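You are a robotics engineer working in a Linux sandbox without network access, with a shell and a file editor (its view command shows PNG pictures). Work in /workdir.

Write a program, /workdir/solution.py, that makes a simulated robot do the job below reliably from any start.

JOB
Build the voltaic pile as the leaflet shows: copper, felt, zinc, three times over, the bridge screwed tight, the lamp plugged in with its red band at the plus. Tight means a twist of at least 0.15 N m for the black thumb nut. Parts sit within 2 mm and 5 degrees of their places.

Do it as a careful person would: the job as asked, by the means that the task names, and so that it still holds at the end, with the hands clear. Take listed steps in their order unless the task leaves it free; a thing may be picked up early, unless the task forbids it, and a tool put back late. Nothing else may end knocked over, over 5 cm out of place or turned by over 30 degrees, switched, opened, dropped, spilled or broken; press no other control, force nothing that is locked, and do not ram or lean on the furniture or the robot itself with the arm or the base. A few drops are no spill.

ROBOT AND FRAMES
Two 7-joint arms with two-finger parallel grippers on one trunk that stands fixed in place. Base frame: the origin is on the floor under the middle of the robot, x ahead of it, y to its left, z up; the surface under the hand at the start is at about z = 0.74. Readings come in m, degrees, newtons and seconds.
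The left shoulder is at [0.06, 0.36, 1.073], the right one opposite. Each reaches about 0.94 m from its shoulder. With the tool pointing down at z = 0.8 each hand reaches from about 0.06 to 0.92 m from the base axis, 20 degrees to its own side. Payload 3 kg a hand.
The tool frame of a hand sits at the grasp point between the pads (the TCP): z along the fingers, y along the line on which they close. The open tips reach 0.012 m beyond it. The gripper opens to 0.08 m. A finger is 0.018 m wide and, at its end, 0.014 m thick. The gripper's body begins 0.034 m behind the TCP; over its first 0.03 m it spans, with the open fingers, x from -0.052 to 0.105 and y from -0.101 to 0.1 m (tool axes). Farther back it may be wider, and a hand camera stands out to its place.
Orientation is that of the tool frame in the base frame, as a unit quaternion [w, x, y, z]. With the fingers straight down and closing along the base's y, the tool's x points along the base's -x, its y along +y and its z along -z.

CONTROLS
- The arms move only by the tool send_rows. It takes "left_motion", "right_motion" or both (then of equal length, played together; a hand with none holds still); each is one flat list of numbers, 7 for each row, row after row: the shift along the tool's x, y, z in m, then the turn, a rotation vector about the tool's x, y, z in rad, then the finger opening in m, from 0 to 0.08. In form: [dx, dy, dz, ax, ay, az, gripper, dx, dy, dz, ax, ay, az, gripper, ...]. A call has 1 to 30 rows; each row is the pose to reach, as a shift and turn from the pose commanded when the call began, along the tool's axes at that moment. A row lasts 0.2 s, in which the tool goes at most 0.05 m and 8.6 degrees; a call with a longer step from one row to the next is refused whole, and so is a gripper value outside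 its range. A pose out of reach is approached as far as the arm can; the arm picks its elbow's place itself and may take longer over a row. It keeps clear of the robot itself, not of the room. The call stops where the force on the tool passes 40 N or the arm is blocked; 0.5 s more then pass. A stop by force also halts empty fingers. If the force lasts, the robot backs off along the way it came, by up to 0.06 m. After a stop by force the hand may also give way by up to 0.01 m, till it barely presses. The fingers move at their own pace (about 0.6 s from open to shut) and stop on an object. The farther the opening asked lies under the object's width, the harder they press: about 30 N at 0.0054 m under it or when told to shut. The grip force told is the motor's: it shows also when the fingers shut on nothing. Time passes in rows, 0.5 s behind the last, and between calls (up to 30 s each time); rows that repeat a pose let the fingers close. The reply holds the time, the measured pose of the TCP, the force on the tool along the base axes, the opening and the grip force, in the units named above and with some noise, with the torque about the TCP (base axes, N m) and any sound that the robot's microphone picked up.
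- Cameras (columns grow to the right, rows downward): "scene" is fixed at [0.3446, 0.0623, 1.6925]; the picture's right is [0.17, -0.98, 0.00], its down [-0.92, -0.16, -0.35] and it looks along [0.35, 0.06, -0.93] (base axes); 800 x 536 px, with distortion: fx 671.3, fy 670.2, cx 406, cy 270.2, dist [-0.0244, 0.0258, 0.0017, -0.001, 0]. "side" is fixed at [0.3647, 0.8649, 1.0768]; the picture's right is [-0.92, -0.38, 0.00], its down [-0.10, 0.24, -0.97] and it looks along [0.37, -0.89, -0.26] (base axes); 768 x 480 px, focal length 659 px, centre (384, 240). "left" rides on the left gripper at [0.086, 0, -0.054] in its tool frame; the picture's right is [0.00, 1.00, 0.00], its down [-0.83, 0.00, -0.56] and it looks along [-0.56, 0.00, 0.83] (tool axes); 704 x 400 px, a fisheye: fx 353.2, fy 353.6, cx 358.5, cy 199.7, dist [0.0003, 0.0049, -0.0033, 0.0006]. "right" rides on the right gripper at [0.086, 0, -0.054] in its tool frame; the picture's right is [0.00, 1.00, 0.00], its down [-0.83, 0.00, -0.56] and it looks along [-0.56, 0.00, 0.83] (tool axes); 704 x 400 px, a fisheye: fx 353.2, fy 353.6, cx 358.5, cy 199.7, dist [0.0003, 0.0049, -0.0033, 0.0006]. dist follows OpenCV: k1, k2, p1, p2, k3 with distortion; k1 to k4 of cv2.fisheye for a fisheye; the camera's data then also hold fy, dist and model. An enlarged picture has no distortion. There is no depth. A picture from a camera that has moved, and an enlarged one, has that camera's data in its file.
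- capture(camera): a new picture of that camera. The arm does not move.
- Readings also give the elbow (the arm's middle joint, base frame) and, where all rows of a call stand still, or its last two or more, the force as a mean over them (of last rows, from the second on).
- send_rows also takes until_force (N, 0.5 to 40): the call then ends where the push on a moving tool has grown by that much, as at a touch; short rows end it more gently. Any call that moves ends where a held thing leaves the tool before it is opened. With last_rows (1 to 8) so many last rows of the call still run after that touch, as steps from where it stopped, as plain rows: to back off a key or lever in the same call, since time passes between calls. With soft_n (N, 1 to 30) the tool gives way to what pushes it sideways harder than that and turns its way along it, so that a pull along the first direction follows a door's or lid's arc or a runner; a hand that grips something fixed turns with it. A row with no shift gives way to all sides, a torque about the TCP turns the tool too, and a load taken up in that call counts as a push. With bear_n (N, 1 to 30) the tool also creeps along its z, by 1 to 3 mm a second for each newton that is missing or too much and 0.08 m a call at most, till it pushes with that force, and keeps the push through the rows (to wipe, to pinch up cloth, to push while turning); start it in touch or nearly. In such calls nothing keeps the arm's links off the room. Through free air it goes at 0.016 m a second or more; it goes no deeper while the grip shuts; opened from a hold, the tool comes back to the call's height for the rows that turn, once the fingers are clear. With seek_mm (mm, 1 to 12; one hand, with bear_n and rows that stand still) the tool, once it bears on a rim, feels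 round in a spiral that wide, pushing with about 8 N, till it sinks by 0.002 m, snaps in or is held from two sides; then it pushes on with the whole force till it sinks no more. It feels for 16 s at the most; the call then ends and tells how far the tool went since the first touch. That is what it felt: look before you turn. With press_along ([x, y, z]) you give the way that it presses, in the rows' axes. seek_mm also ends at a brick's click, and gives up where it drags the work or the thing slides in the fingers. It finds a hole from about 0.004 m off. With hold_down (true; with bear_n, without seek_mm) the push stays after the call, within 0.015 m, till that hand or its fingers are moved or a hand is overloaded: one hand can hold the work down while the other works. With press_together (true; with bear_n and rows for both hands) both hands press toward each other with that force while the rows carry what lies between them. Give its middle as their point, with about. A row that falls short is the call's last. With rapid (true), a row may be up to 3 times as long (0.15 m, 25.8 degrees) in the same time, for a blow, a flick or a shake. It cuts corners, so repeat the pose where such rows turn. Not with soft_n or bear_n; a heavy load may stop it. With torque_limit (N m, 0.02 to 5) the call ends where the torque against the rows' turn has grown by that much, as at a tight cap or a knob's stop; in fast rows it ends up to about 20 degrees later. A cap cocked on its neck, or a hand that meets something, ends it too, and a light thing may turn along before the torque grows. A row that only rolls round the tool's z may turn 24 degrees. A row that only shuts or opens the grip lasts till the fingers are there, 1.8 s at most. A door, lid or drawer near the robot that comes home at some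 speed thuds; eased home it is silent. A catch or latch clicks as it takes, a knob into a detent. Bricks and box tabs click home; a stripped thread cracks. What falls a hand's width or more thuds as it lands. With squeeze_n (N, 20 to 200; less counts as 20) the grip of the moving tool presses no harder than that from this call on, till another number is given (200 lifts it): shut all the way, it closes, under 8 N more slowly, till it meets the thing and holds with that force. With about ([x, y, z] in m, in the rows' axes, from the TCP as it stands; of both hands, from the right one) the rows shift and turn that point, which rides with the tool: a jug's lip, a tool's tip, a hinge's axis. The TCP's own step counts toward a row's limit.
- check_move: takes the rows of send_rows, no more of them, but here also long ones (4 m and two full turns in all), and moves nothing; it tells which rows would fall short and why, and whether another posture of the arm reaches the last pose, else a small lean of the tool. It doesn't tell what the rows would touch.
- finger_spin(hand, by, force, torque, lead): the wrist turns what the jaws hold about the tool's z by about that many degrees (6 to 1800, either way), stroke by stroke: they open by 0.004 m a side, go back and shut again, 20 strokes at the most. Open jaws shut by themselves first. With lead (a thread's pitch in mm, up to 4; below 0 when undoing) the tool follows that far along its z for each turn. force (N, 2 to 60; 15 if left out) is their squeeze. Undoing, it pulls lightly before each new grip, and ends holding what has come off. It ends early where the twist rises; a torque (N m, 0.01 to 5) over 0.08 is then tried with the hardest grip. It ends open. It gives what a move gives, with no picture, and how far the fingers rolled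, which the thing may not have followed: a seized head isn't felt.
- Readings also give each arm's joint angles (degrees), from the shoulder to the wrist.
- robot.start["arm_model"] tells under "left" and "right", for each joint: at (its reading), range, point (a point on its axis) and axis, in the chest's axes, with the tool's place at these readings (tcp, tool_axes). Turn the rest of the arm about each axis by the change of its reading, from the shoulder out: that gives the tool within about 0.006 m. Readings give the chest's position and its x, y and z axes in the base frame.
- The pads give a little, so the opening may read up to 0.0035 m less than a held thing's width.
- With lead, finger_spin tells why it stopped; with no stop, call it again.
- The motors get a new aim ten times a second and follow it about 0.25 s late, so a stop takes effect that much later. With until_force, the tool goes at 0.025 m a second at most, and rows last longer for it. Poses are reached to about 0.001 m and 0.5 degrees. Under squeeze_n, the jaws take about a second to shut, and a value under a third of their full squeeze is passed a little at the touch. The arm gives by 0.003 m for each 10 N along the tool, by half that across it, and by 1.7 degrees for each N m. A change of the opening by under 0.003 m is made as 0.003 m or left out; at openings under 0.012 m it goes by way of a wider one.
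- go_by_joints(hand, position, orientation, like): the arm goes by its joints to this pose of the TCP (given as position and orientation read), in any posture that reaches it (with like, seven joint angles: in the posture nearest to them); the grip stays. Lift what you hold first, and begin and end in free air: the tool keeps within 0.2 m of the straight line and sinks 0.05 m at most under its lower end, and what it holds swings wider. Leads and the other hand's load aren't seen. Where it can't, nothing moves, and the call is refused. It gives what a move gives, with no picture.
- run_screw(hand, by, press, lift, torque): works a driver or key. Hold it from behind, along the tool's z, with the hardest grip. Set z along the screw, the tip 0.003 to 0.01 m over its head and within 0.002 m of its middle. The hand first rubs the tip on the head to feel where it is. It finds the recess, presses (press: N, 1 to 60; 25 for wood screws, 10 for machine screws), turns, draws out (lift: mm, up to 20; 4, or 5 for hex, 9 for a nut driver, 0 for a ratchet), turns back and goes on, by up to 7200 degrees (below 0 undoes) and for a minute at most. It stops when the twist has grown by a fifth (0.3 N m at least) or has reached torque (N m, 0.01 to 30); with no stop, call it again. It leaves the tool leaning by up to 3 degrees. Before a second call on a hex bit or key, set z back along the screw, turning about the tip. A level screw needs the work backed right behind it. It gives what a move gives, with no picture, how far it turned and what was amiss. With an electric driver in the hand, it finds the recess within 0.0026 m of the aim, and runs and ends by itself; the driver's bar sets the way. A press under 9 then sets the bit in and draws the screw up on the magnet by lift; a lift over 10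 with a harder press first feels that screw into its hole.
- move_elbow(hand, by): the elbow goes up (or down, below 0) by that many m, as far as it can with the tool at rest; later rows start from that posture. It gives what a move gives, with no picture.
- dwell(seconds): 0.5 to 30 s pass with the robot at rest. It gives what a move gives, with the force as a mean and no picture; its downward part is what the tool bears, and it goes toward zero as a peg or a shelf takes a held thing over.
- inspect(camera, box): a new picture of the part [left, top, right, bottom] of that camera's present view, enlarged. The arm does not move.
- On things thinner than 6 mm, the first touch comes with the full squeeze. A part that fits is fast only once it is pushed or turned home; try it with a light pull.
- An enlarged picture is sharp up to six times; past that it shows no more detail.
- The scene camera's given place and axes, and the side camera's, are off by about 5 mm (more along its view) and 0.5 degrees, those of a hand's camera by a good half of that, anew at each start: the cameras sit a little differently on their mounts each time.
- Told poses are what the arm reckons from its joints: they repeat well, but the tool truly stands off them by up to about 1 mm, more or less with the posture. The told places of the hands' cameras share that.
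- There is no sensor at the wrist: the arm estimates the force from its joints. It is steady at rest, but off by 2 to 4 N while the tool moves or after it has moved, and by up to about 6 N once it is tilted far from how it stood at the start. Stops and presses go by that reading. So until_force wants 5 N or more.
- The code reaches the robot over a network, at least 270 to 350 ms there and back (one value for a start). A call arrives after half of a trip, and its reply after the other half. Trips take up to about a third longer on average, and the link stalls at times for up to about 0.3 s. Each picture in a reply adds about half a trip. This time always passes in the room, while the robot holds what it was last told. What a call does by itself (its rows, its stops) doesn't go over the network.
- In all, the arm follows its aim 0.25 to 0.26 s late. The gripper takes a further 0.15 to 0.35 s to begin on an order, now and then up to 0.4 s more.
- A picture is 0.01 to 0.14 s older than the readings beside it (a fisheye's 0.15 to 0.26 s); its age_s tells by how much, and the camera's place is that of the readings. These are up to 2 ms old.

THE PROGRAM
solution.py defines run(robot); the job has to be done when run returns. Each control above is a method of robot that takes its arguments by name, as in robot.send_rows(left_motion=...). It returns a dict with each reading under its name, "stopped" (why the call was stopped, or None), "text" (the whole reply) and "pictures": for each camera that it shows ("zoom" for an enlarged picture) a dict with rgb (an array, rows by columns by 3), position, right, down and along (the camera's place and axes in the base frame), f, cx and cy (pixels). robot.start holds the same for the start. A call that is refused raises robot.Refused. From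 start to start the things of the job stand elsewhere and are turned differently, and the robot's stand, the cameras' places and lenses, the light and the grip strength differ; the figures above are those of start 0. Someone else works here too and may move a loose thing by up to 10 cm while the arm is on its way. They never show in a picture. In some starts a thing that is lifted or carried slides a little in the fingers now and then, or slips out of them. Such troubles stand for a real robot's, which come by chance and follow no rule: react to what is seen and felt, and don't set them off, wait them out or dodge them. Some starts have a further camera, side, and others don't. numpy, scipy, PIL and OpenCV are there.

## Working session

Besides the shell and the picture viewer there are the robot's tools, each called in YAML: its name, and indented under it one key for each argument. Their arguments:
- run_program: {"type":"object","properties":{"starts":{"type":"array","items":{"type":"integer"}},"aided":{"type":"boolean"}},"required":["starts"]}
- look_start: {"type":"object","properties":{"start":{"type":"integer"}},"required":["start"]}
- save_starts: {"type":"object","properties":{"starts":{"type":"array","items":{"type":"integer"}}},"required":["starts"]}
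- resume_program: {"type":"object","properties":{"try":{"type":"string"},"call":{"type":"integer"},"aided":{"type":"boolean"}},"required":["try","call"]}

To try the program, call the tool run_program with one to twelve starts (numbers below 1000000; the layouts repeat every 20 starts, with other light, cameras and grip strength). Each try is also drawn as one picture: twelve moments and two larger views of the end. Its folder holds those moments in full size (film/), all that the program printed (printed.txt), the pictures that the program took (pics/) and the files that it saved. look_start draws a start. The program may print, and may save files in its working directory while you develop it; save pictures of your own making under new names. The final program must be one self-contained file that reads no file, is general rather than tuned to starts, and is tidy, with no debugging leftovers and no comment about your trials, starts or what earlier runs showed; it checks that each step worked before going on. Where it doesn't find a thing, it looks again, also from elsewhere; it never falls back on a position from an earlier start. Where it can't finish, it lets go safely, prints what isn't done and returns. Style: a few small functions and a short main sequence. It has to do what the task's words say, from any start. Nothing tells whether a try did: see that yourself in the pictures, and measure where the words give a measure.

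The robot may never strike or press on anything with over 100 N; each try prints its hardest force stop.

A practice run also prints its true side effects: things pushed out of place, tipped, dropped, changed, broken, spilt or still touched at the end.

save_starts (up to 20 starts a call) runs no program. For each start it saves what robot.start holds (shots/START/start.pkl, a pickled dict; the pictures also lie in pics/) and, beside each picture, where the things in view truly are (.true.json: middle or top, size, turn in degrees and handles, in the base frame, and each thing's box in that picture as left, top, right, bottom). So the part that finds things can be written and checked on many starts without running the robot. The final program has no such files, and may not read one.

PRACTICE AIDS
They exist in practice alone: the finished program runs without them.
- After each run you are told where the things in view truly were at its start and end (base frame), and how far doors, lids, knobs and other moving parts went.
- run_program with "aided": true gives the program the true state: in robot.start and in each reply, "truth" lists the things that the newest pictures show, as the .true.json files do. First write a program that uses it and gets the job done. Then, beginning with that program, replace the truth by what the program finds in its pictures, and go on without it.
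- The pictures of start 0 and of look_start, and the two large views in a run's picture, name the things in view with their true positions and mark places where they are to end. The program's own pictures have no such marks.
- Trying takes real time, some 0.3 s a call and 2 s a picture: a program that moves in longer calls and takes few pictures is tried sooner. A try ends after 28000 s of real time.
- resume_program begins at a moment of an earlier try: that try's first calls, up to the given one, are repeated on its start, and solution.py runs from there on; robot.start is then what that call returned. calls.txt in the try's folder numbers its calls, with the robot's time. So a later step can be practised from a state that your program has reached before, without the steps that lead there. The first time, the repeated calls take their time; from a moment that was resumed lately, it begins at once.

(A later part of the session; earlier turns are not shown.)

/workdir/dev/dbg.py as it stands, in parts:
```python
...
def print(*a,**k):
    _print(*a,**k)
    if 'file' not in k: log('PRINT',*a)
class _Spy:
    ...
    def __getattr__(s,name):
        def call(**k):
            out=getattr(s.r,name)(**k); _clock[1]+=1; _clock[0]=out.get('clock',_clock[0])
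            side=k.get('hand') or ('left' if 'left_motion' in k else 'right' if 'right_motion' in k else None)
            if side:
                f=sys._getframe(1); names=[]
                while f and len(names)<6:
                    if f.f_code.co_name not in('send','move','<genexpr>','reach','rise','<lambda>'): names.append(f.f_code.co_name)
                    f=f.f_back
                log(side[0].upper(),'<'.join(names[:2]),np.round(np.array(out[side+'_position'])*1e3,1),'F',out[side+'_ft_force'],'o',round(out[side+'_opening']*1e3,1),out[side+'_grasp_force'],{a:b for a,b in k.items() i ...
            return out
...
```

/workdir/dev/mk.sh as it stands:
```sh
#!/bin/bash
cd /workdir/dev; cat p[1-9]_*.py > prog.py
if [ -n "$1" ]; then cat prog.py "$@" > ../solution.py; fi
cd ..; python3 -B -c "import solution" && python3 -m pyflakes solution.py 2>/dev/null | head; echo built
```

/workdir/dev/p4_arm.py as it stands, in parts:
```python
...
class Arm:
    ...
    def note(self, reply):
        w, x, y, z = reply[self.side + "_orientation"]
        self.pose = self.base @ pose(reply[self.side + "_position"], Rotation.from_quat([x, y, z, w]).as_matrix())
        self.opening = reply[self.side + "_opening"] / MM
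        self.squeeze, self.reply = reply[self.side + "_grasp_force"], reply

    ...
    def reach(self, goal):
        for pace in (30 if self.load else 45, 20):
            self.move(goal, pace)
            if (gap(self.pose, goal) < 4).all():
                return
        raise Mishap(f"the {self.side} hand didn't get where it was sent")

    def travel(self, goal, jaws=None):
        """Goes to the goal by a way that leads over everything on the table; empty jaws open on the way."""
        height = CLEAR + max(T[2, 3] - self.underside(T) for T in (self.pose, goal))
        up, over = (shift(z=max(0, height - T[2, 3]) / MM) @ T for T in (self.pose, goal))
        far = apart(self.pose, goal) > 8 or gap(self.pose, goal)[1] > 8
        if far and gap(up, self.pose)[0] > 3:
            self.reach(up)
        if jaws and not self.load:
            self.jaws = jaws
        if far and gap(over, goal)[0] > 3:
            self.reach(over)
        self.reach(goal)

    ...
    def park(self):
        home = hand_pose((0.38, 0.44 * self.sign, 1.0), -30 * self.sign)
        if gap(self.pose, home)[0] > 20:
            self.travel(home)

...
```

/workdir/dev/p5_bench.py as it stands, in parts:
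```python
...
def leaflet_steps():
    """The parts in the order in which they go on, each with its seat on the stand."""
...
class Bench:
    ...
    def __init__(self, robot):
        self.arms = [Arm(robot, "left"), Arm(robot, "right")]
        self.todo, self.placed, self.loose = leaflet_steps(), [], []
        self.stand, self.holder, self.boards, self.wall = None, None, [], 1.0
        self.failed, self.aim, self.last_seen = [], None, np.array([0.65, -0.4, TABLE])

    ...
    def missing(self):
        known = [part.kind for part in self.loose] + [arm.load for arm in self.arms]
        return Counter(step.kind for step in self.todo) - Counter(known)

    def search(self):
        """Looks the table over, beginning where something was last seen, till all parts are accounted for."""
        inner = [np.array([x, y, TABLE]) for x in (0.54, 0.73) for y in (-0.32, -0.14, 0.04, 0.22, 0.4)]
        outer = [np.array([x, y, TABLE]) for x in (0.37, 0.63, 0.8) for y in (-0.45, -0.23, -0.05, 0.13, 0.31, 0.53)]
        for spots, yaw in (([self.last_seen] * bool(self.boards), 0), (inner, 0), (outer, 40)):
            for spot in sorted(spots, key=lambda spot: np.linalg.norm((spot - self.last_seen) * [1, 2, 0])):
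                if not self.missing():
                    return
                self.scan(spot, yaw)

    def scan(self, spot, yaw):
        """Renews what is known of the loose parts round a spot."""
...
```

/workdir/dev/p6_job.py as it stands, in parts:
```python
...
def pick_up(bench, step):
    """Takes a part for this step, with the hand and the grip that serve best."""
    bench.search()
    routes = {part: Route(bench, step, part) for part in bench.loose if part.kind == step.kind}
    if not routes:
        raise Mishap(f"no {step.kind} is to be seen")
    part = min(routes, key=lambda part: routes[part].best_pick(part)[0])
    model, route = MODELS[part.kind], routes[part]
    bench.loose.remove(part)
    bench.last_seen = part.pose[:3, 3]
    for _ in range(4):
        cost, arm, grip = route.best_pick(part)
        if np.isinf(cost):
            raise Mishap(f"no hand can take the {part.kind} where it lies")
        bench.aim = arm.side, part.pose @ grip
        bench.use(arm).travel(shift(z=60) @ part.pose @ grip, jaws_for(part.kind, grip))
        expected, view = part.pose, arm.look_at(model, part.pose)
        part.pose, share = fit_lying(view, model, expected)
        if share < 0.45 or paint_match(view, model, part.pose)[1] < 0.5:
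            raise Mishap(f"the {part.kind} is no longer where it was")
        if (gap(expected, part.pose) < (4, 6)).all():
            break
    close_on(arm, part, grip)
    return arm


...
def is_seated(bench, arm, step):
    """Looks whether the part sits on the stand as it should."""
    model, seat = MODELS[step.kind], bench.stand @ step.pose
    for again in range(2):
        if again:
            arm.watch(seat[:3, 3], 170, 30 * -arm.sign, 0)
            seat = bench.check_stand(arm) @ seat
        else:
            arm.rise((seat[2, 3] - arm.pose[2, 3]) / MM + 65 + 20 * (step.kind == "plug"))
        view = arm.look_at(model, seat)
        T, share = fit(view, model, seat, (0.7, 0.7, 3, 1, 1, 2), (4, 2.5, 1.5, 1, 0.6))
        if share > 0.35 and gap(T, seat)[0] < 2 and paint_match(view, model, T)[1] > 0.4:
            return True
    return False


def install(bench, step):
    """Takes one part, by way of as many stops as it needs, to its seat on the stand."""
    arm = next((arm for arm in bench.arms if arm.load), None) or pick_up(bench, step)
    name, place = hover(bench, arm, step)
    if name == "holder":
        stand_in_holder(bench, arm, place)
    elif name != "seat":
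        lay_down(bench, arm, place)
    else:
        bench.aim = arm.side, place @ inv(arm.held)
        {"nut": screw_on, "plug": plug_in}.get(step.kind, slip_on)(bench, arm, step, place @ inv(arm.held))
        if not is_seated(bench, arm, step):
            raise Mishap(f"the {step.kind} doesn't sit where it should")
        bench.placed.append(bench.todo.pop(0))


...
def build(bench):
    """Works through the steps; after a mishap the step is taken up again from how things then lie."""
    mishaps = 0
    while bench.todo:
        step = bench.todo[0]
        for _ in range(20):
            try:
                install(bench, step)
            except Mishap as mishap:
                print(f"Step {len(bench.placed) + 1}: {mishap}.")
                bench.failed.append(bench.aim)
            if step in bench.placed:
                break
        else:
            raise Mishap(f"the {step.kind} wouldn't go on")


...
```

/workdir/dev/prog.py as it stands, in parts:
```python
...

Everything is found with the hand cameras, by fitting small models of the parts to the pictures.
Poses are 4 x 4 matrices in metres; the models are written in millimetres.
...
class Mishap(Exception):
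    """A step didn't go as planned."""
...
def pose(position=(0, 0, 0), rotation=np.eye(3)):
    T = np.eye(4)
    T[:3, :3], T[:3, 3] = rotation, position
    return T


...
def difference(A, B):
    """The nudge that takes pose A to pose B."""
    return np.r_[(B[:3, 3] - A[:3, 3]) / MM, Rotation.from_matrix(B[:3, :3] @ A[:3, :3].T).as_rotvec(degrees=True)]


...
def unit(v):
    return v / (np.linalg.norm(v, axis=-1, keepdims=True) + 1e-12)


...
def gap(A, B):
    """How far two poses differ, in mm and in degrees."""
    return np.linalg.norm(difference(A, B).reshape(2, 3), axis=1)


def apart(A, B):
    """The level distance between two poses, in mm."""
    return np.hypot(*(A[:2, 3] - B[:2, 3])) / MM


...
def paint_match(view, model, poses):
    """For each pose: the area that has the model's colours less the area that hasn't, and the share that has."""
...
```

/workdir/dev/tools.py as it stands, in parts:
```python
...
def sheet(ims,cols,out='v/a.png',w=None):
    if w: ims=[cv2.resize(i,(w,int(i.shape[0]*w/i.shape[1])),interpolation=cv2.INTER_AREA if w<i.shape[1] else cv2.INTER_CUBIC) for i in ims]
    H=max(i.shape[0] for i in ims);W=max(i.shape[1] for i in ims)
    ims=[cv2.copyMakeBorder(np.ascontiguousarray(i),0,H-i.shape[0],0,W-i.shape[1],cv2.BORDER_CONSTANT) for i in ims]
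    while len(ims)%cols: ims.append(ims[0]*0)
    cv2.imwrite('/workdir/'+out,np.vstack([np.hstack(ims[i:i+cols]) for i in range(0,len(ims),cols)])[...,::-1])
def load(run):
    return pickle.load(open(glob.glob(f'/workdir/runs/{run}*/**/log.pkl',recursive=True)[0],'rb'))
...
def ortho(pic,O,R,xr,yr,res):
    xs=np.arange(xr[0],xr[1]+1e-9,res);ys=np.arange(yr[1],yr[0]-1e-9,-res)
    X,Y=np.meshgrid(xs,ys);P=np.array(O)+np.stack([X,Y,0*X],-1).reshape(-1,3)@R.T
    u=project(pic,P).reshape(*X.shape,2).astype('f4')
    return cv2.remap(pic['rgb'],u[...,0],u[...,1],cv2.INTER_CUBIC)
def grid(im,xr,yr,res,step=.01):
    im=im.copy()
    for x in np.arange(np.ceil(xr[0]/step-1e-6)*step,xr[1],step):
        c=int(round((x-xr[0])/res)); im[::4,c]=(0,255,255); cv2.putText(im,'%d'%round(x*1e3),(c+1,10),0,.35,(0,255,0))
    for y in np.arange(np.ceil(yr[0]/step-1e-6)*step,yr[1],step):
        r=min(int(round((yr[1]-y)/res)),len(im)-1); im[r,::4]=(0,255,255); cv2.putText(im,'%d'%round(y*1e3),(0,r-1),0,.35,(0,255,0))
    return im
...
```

View /workdir/runs/026_start0/film.png

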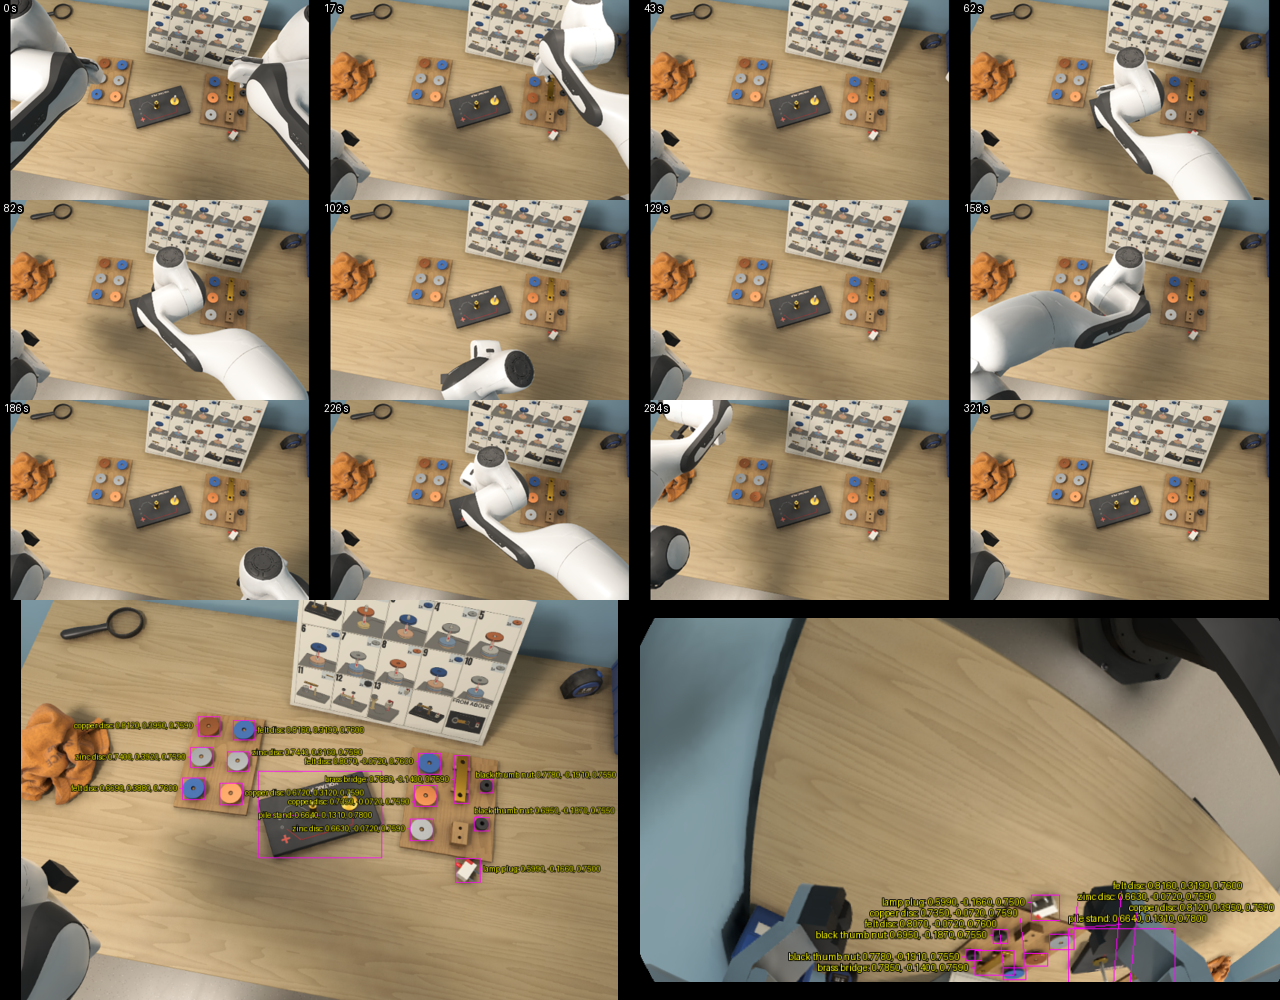

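```bash
cd /workdir/dev; cat tools.py | head -60; ls ../shots | head -50; ls ../shots/0 ../shots/0/pics
```

```text
import cv2,numpy as np,pickle,glob,sys
def sheet(ims,cols,out='v/a.png',w=None):
    if w: ims=[cv2.resize(i,(w,int(i.shape[0]*w/i.shape[1])),interpolation=cv2.INTER_AREA if w<i.shape[1] else cv2.INTER_CUBIC) for i in ims]
    H=max(i.shape[0] for i in ims);W=max(i.shape[1] for i in ims)
    ims=[cv2.copyMakeBorder(np.ascontiguousarray(i),0,H-i.shape[0],0,W-i.shape[1],cv2.BORDER_CONSTANT) for i in ims]
    while len(ims)%cols: ims.append(ims[0]*0)
    cv2.imwrite('/workdir/'+out,np.vstack([np.hstack(ims[i:i+cols]) for i in range(0,len(ims),cols)])[...,::-1])
def load(run):
    return pickle.load(open(glob.glob(f'/workdir/runs/{run}*/**/log.pkl',recursive=True)[0],'rb'))
from lib0 import project,rz,ry,Rot
def ortho(pic,O,R,xr,yr,res):
    xs=np.arange(xr[0],xr[1]+1e-9,res);ys=np.arange(yr[1],yr[0]-1e-9,-res)
    X,Y=np.meshgrid(xs,ys);P=np.array(O)+np.stack([X,Y,0*X],-1).reshape(-1,3)@R.T
    u=project(pic,P).reshape(*X.shape,2).astype('f4')
    return cv2.remap(pic['rgb'],u[...,0],u[...,1],cv2.INTER_CUBIC)
def grid(im,xr,yr,res,step=.01):
    im=im.copy()
    for x in np.arange(np.ceil(xr[0]/step-1e-6)*step,xr[1],step):
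        c=int(round((x-xr[0])/res)); im[::4,c]=(0,255,255); cv2.putText(im,'%d'%round(x*1e3),(c+1,10),0,.35,(0,255,0))
    for y in np.arange(np.ceil(yr[0]/step-1e-6)*step,yr[1],step):
        r=min(int(round((yr[1]-y)/res)),len(im)-1); im[r,::4]=(0,255,255); cv2.putText(im,'%d'%round(y*1e3),(0,r-1),0,.35,(0,255,0))
    return im
import json
def truth(i):
    T={}
    for f in glob.glob(f'/workdir/shots/{i%20}/pics/*.true.json')+glob.glob(f'/workdir/shots/{i%20+20}/pics/*.true.json'):
        for t in json.load(open(f))['things']: T[(t['name'],tuple(t['centre']))]=t
    out=[]
    for t in T.values():
        if not any(o['name']==t['name'] and np.hypot(*np.subtract(o['centre'],t['centre'])[:2])<.01 for o in out): out.append(t)
    return out
def overlay(view,items,text=''):
    import prog as P
    im=np.clip(view.image,0,255).astype(np.uint8).copy()
    for model,T in items:
        p,o,vis=P.edge_points(view,model.edges,T)
        for u in view.project(p)[vis]:
            if abs(u).max()<5000: cv2.circle(im,(int(round(u[0]*16)),int(round(u[1]*16))),10,(0,255,0),-1,cv2.LINE_AA,4)
    return im
def crop(im,u,r,text=''):
    im=cv2.resize(cv2.getRectSubPix(im,(2*r,2*r),tuple(map(float,u))),(300,300),interpolation=cv2.INTER_CUBIC); cv2.putText(im,text,(3,15),0,.5,(255,255,0),1); return im
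def runsheet(run,pat='',cols=3,w=450,sl=slice(None)):
    f=[x for x in sorted(glob.glob(f'/workdir/runs/{run}*/o[0-9]*.jpg')) if pat in x.split('/')[-1]][sl]
    ims=[cv2.imread(x)[...,::-1].copy() for x in f]
    for i,x in zip(ims,f): cv2.putText(i,x.split('/')[-1][:-4],(5,22),0,.8,(255,255,0),2)
    sheet(ims,cols,w=w)
if __name__=='__main__':
    a=sys.argv[1:]+['']*5
    runsheet(a[0],a[1],int(a[2] or 3),int(a[3] or 450),eval('slice('+(a[4] or 'None')+')'))
def pics(run):
    out=[]
    for f in sorted(glob.glob(f'/workdir/runs/{run}*/pics/*.png')):
        p=json.load(open(f[:-4]+'.json')); p['rgb']=cv2.imread(f)[...,::-1]; p['name']=f.split('/')[-1]; out.append(p)
    return out
0
1
10
11
12
13
14
15
16
17
18
19
2
20
21
22
23
24
25
26
27
28
29
3
30
31
32
33
34
35
36
37
38
39
4
40
41
42
43
44
45
46
47
48
49
5
50
51
52
53
../shots/0:
pics
start.pkl

../shots/0/pics:
000_left.json
000_left.png
000_left.true.json
000_right.json
000_right.png
000_right.true.json
000_scene.json
000_scene.png
000_scene.true.json
000_side.json
000_side.png
000_side.true.json
```

```bash
cd /workdir/dev; cat > w1.py <<'E'
from tools import *
ims=[]
for i in range(20):
    s=pickle.load(open(f'/workdir/shots/{i}/start.pkl','rb'))
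    p=s['pictures']['right']
    # ortho: x to up, y to left
    R=np.array([[0,1,0],[-1,0,0],[0,0,1.]])
    xr=(-.1,.9);yr=(.1,1.1)
    im=ortho(p,(0,0,.74),R,xr,yr,.0032)
    im=grid(im,xr,yr,.0032,.1); cv2.putText(im,str(i),(250,300),0,.7,(255,0,0),2)
    ims.append(im)
sheet(ims,5)
E
python3 w1.py
```

```text
(no output)
```

View /workdir/v/a.png

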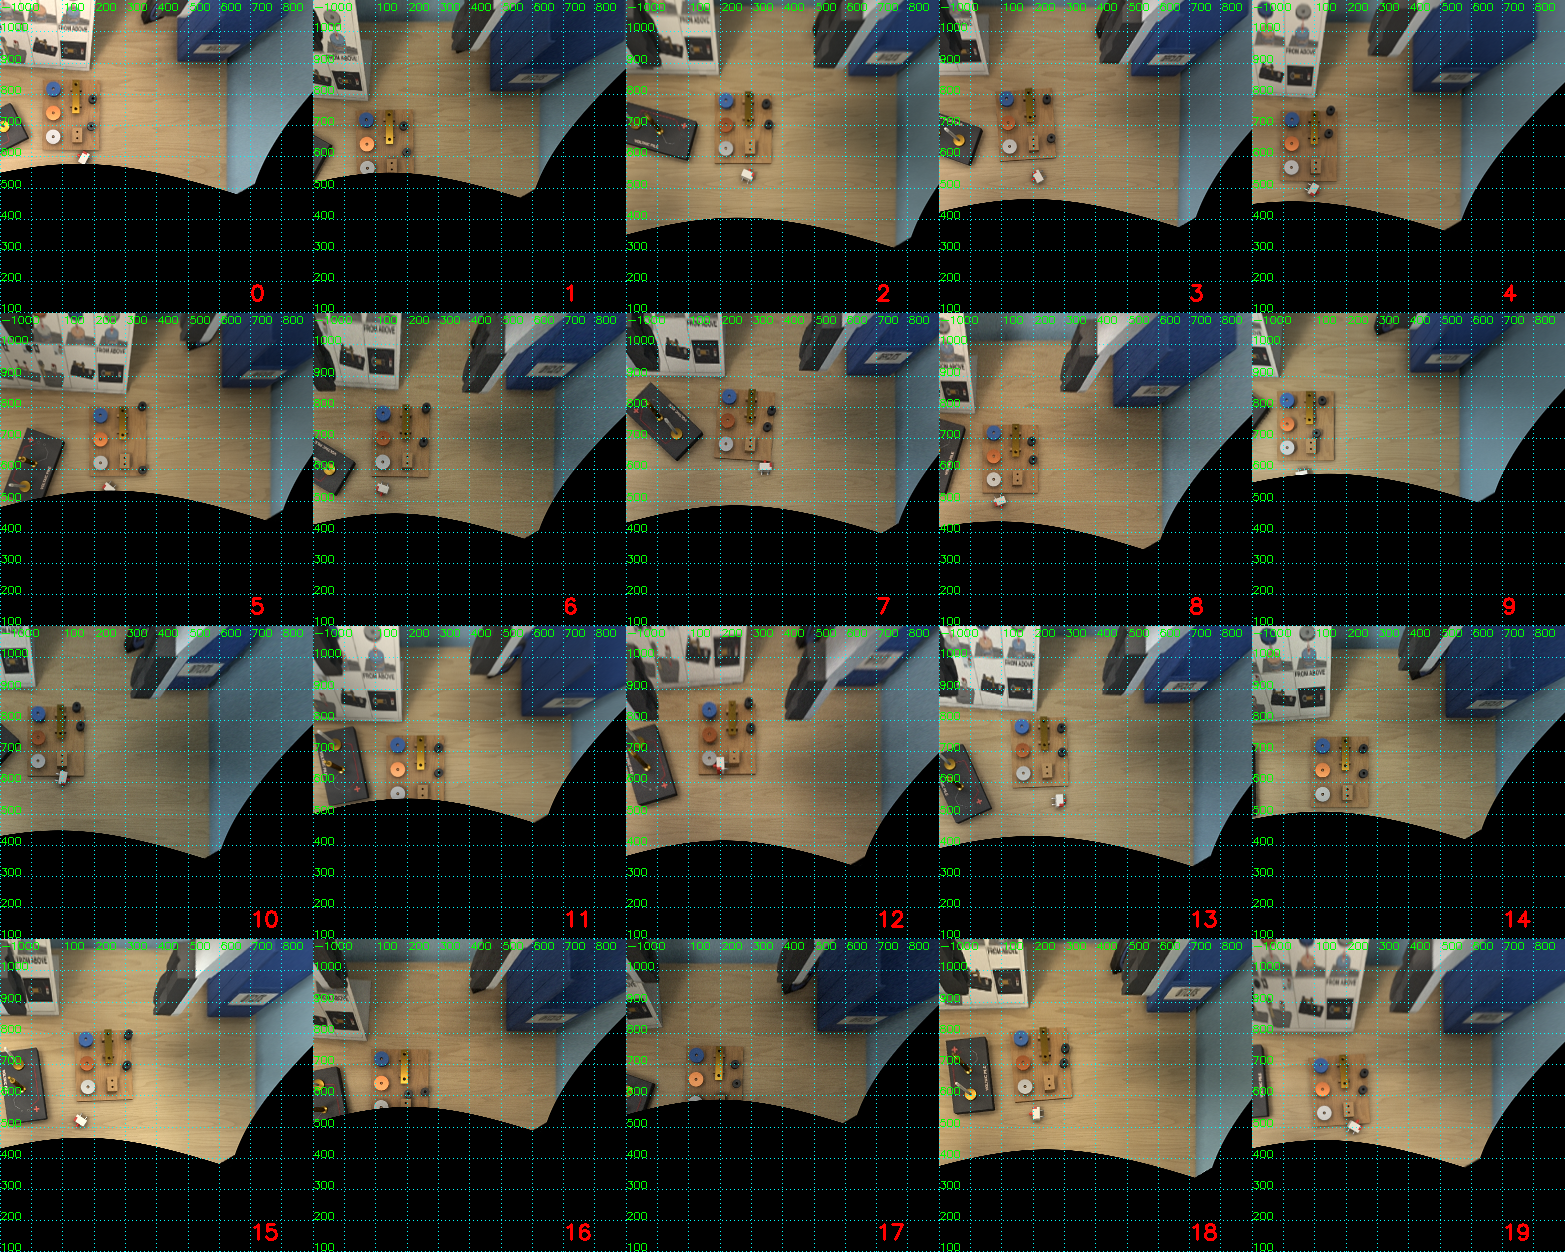

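```bash
cd /workdir/dev; cat > w2.py <<'E'
from tools import *
ims=[]
for i in (12,8,10,13):
    s=pickle.load(open(f'/workdir/shots/{i}/start.pkl','rb'))
    ims.append(s['pictures']['right']['rgb'])
for i in range(40):
    s=pickle.load(open(f'/workdir/shots/{i}/start.pkl','rb'))
    if 'side' in s['pictures'] and i%20 in (12,8,10,13,15,6) and len(ims)<6: ims.append(s['pictures']['side']['rgb'])
sheet(ims,2,w=700)
E
python3 w2.py
```

```text
(no output)
```

View /workdir/v/a.png

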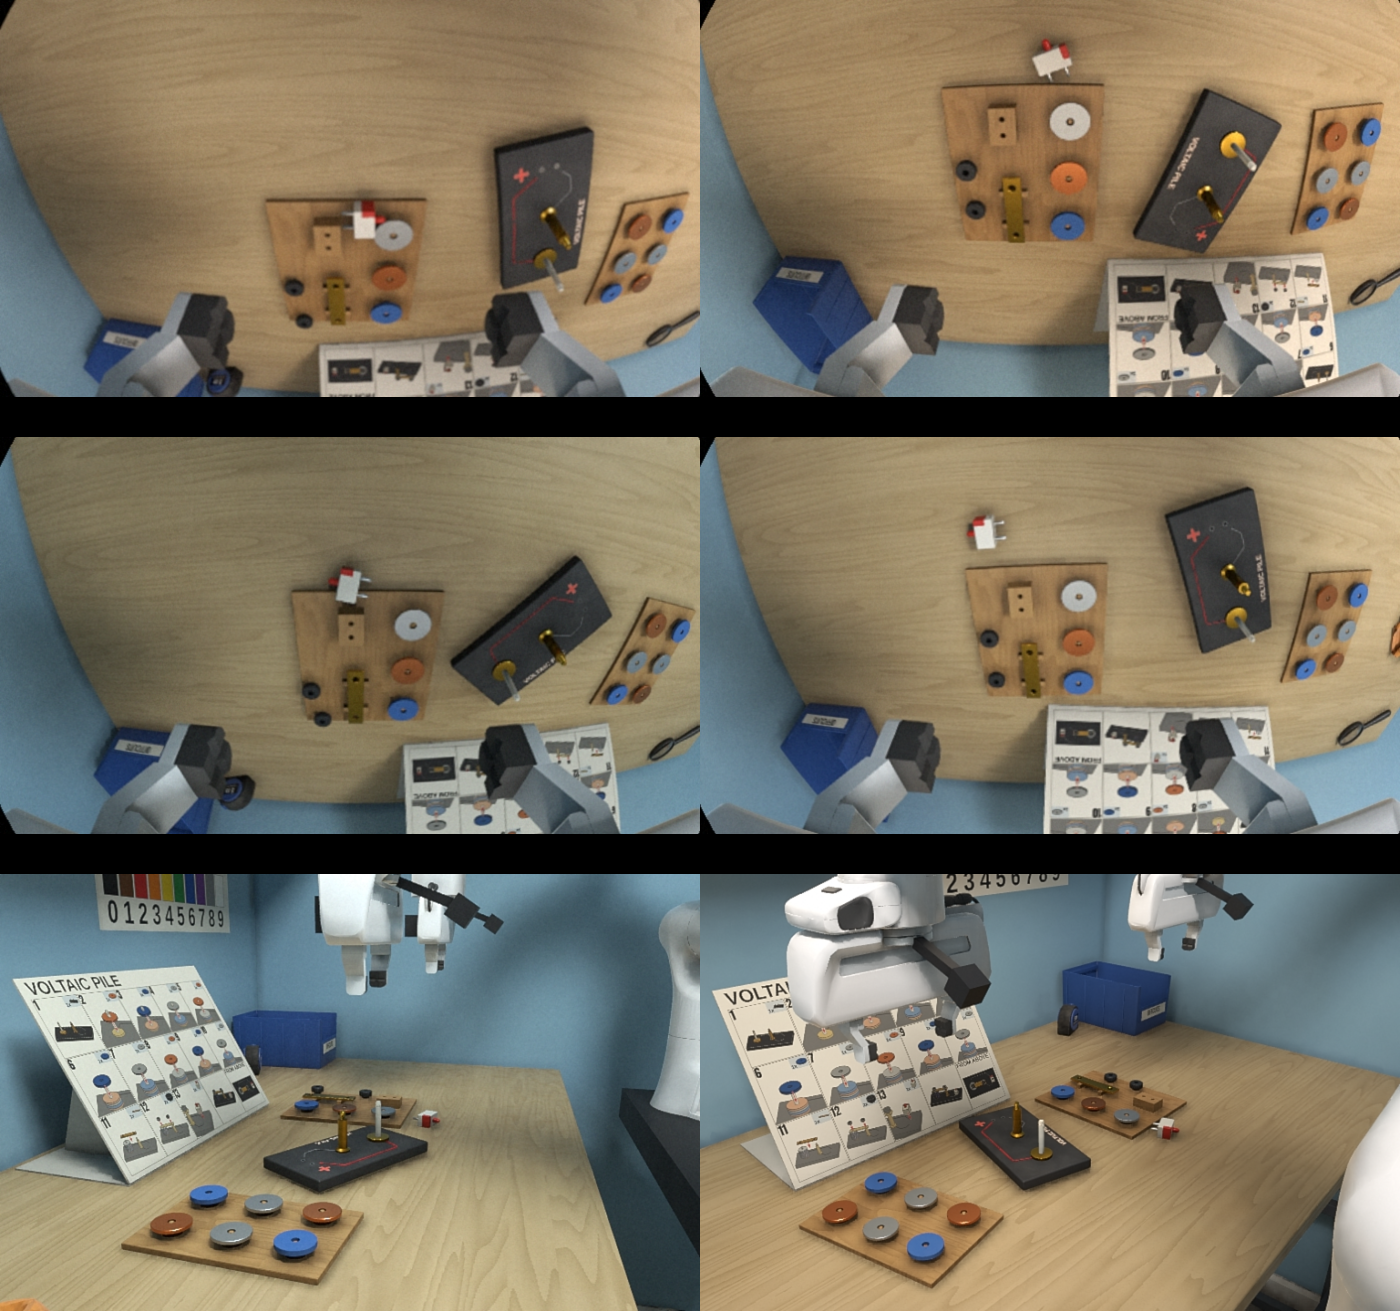

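```bash
cd /workdir/dev; python3 - <<'E'
import re
def sub(f,a,b):
    s=open(f).read(); assert s.count(a)==1,(f,a,s.count(a)); open(f,'w').write(s.replace(a,b))
sub('p4_arm.py','''            self.reach(up)
        if jaws''','''            self.reach(up)
        if far:
            self.lift_elbow()
        if jaws''')
sub('p4_arm.py','''    def travel(self, goal, jaws=None):''','''    def lift_elbow(self):
        """The elbow wanders sideways with use, where it could meet a wall."""
        ahead = unit((self.pose[:3, 3] - 0.2 * self.pose[:3, 2] - self.shoulder) * [1, 1, 0])
        if abs(np.cross(ahead, self.reply[self.side + "_elbow"] - self.shoulder)[2]) > 0.055:
            self.note(self.robot.move_elbow(hand=self.side, by=0.3))

    def travel(self, goal, jaws=None):''')
sub('p4_arm.py','''(0.38, 0.44 * self.sign, 1.0)''','''(0.38, 0.03 + 0.41 * self.sign, 1.0)''')
sub('p5_bench.py','''(-0.45, -0.23, -0.05, 0.13, 0.31, 0.53)''','''(-0.38, -0.22, -0.05, 0.13, 0.31, 0.5)''')
sub('p5_bench.py','''                if not self.missing():
                    return
                self.scan(spot, yaw)
''','''                if not self.missing() - self.lost:
                    return
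                self.scan(spot, yaw)
        self.lost = self.missing()
''')
sub('p5_bench.py','''self.todo, self.placed, self.loose = leaflet_steps(), [], []''','''self.todo, self.placed, self.loose, self.lost = leaflet_steps(), [], [], Counter()''')
sub('p6_job.py','''    if not routes:
        raise''','''    if not routes:
        bench.lost.clear()
        raise''')
sub('p6_job.py','''        if share > 0.35 and gap(T, seat)[0] < 2 and paint_match(view, model, T)[1] > 0.4:''','''        if share > 0.35 and apart(T, seat) < 3 and -4 < difference(seat, T)[2] < 2.5 and paint_match(view, model, T)[1] > 0.4:''')
sub('p6_job.py','''            raise Mishap(f"the {step.kind} doesn't sit where it should")''','''            print(f"UNSEATED {step.kind}")''')
sub('p6_job.py','''    mishaps = 0
    while bench.todo:
        step = bench.todo[0]
        for _ in range(20):''','''    while bench.todo:
        step, bench.failed = bench.todo[0], []
        for _ in range(8):''')
sub('p6_job.py','''                bench.failed.append(bench.aim)''','''                bench.failed += [bench.aim] if bench.aim else []''')
sub('dbg.py',""",out.get('fingers rolled',''))""",""",out.get('fingers rolled',''),'E%.0f'%(out[side+'_elbow'][1]*1e3))""")
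E
./mk.sh dbg.py
```

```text
built
```

run_program:
  starts: [0,3]

```text
start 0: the program ran to its end; ended at 325 s after 173 calls; force stops 0; side effects: none; picture: runs/027_start0/film.png
truly, at the start (base frame, m): pile stand middle [0.664, 0.131, 0.78], turned 117.0 degrees; copper disc middle [0.812, 0.395, 0.759], turned -87.0 degrees; felt disc middle [0.669, 0.388, 0.76], turned -87.0 degrees; zinc disc middle [0.663, -0.072, 0.759], turned -90.0 degrees; copper disc middle [0.672, 0.312, 0.759], turned -87.0 degrees; felt disc middle [0.807, -0.072, 0.76], turned -90.0 degrees; zinc disc middle [0.744, 0.316, 0.759], turned -87.0 degrees; copper disc middle [0.735, -0.072, 0.759], turned -90.0 degrees; felt disc middle [0.816, 0.319, 0.76], turned -87.0 degrees; zinc disc middle [0.74, 0.392, 0.759], turned -87.0 degrees; brass bridge middle [0.785, -0.14, 0.759], turned 0.0 degrees; black thumb nut middle [0.778, -0.191, 0.755], turned 160.0 degrees; black thumb nut middle [0.695, -0.187, 0.755], turned -34.0 degrees; lamp plug middle [0.599, -0.166, 0.75], turned 176.0 degrees; fittings board middle [0.735, -0.125, 0.753], turned -90.0 degrees; disc board middle [0.742, 0.354, 0.75], turned -87.0 degrees
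truly, at the end (base frame, m): pile stand middle [0.664, 0.131, 0.78], turned 117.0 degrees; copper disc middle [0.692, 0.076, 0.767], turned -115.0 degrees; felt disc middle [0.669, 0.389, 0.76], turned -87.0 degrees; zinc disc middle [0.663, -0.072, 0.759], turned -90.0 degrees; copper disc middle [0.672, 0.312, 0.759], turned -87.0 degrees; felt disc middle [0.807, -0.071, 0.76], turned -90.0 degrees; zinc disc middle [0.744, 0.316, 0.759], turned -87.0 degrees; copper disc middle [0.735, -0.072, 0.759], turned -90.0 degrees; felt disc middle [0.816, 0.319, 0.76], turned -87.0 degrees; zinc disc middle [0.74, 0.392, 0.759], turned -87.0 degrees; brass bridge middle [0.785, -0.14, 0.759], turned 0.0 degrees; black thumb nut middle [0.778, -0.191, 0.755], turned 160.0 degrees; black thumb nut middle [0.695, -0.187, 0.755], turned -34.0 degrees; lamp plug middle [0.599, -0.166, 0.75], turned 176.0 degrees
Step 2: the fingers didn't close well on the felt.
Step 2: the fingers didn't close well on the felt.
Step 2: the fingers didn't close well on the felt.
Step 2: the fingers didn't close well on the felt.
Step 2: the fingers didn't close well on the felt.
Step 2: the fingers didn't close well on the felt.
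Step 2: the fingers didn't close well on the felt.
Step 2: the fingers didn't close well on the felt.
Giving up: the felt wouldn't go on.
Not done: felt, zinc, copper, felt, zinc, copper, felt, zinc, bridge, nut, nut, plug.

start 3: the program ran to its end; ended at 1119 s after 341 calls; force stops 0; side effects: none; picture: runs/027_start3/film.png
truly, at the start (base frame, m): pile stand middle [0.658, 0.083, 0.78], turned 71.0 degrees; copper disc middle [0.752, 0.356, 0.759], turned -92.0 degrees; felt disc middle [0.608, 0.36, 0.76], turned -92.0 degrees; zinc disc middle [0.622, -0.127, 0.759], turned -86.0 degrees; copper disc middle [0.606, 0.284, 0.759], turned -92.0 degrees; felt disc middle [0.765, -0.117, 0.76], turned -86.0 degrees; zinc disc middle [0.678, 0.282, 0.759], turned -92.0 degrees; copper disc middle [0.693, -0.122, 0.759], turned -86.0 degrees; felt disc middle [0.75, 0.28, 0.76], turned -92.0 degrees; zinc disc middle [0.68, 0.358, 0.759], turned -92.0 degrees; brass bridge middle [0.748, -0.186, 0.759], turned 4.0 degrees; black thumb nut middle [0.767, -0.239, 0.755], turned -86.0 degrees; black thumb nut middle [0.649, -0.254, 0.755], turned 70.0 degrees; lamp plug middle [0.532, -0.215, 0.75], turned 119.0 degrees; fittings board middle [0.697, -0.175, 0.753], turned -86.0 degrees; disc board middle [0.679, 0.32, 0.75], turned -92.0 degrees
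truly, at the end (base frame, m): pile stand middle [0.658, 0.083, 0.78], turned 71.0 degrees; copper disc middle [0.637, 0.025, 0.767], turned -120.0 degrees; felt disc middle [0.637, 0.025, 0.786], turned -119.0 degrees; zinc disc middle [0.636, 0.025, 0.804], turned -80.0 degrees; copper disc middle [0.637, 0.025, 0.781], turned -115.0 degrees; felt disc middle [0.637, 0.025, 0.799], turned -55.0 degrees; zinc disc middle [0.637, 0.025, 0.777], turned -119.0 degrees; copper disc middle [0.637, 0.025, 0.795], turned -64.0 degrees; felt disc middle [0.637, 0.025, 0.772], turned -120.0 degrees; zinc disc middle [0.637, 0.025, 0.791], turned -122.0 degrees; brass bridge middle [0.649, 0.059, 0.809], turned 70.0 degrees; black thumb nut middle [0.662, 0.094, 0.818], turned 83.0 degrees; black thumb nut middle [0.637, 0.024, 0.818], turned 154.0 degrees; lamp plug middle [0.684, 0.157, 0.771], turned 71.0 degrees; orange t-shirt middle [0.639, 0.647, 0.771], its own corners (two of the hem, then the upper outer ends) [[0.671, 0.658, 0.749], [0.645, 0.665, 0.741], [0.581, 0.733, 0.741], [0.666, 0.547, 0.742]], the middle of its top edge [0.595, 0.63, 0.742], 21% lying open; disc board middle [0.679, 0.32, 0.75], turned -92.0 degrees
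UNSEATED nut
The pile is built.
```

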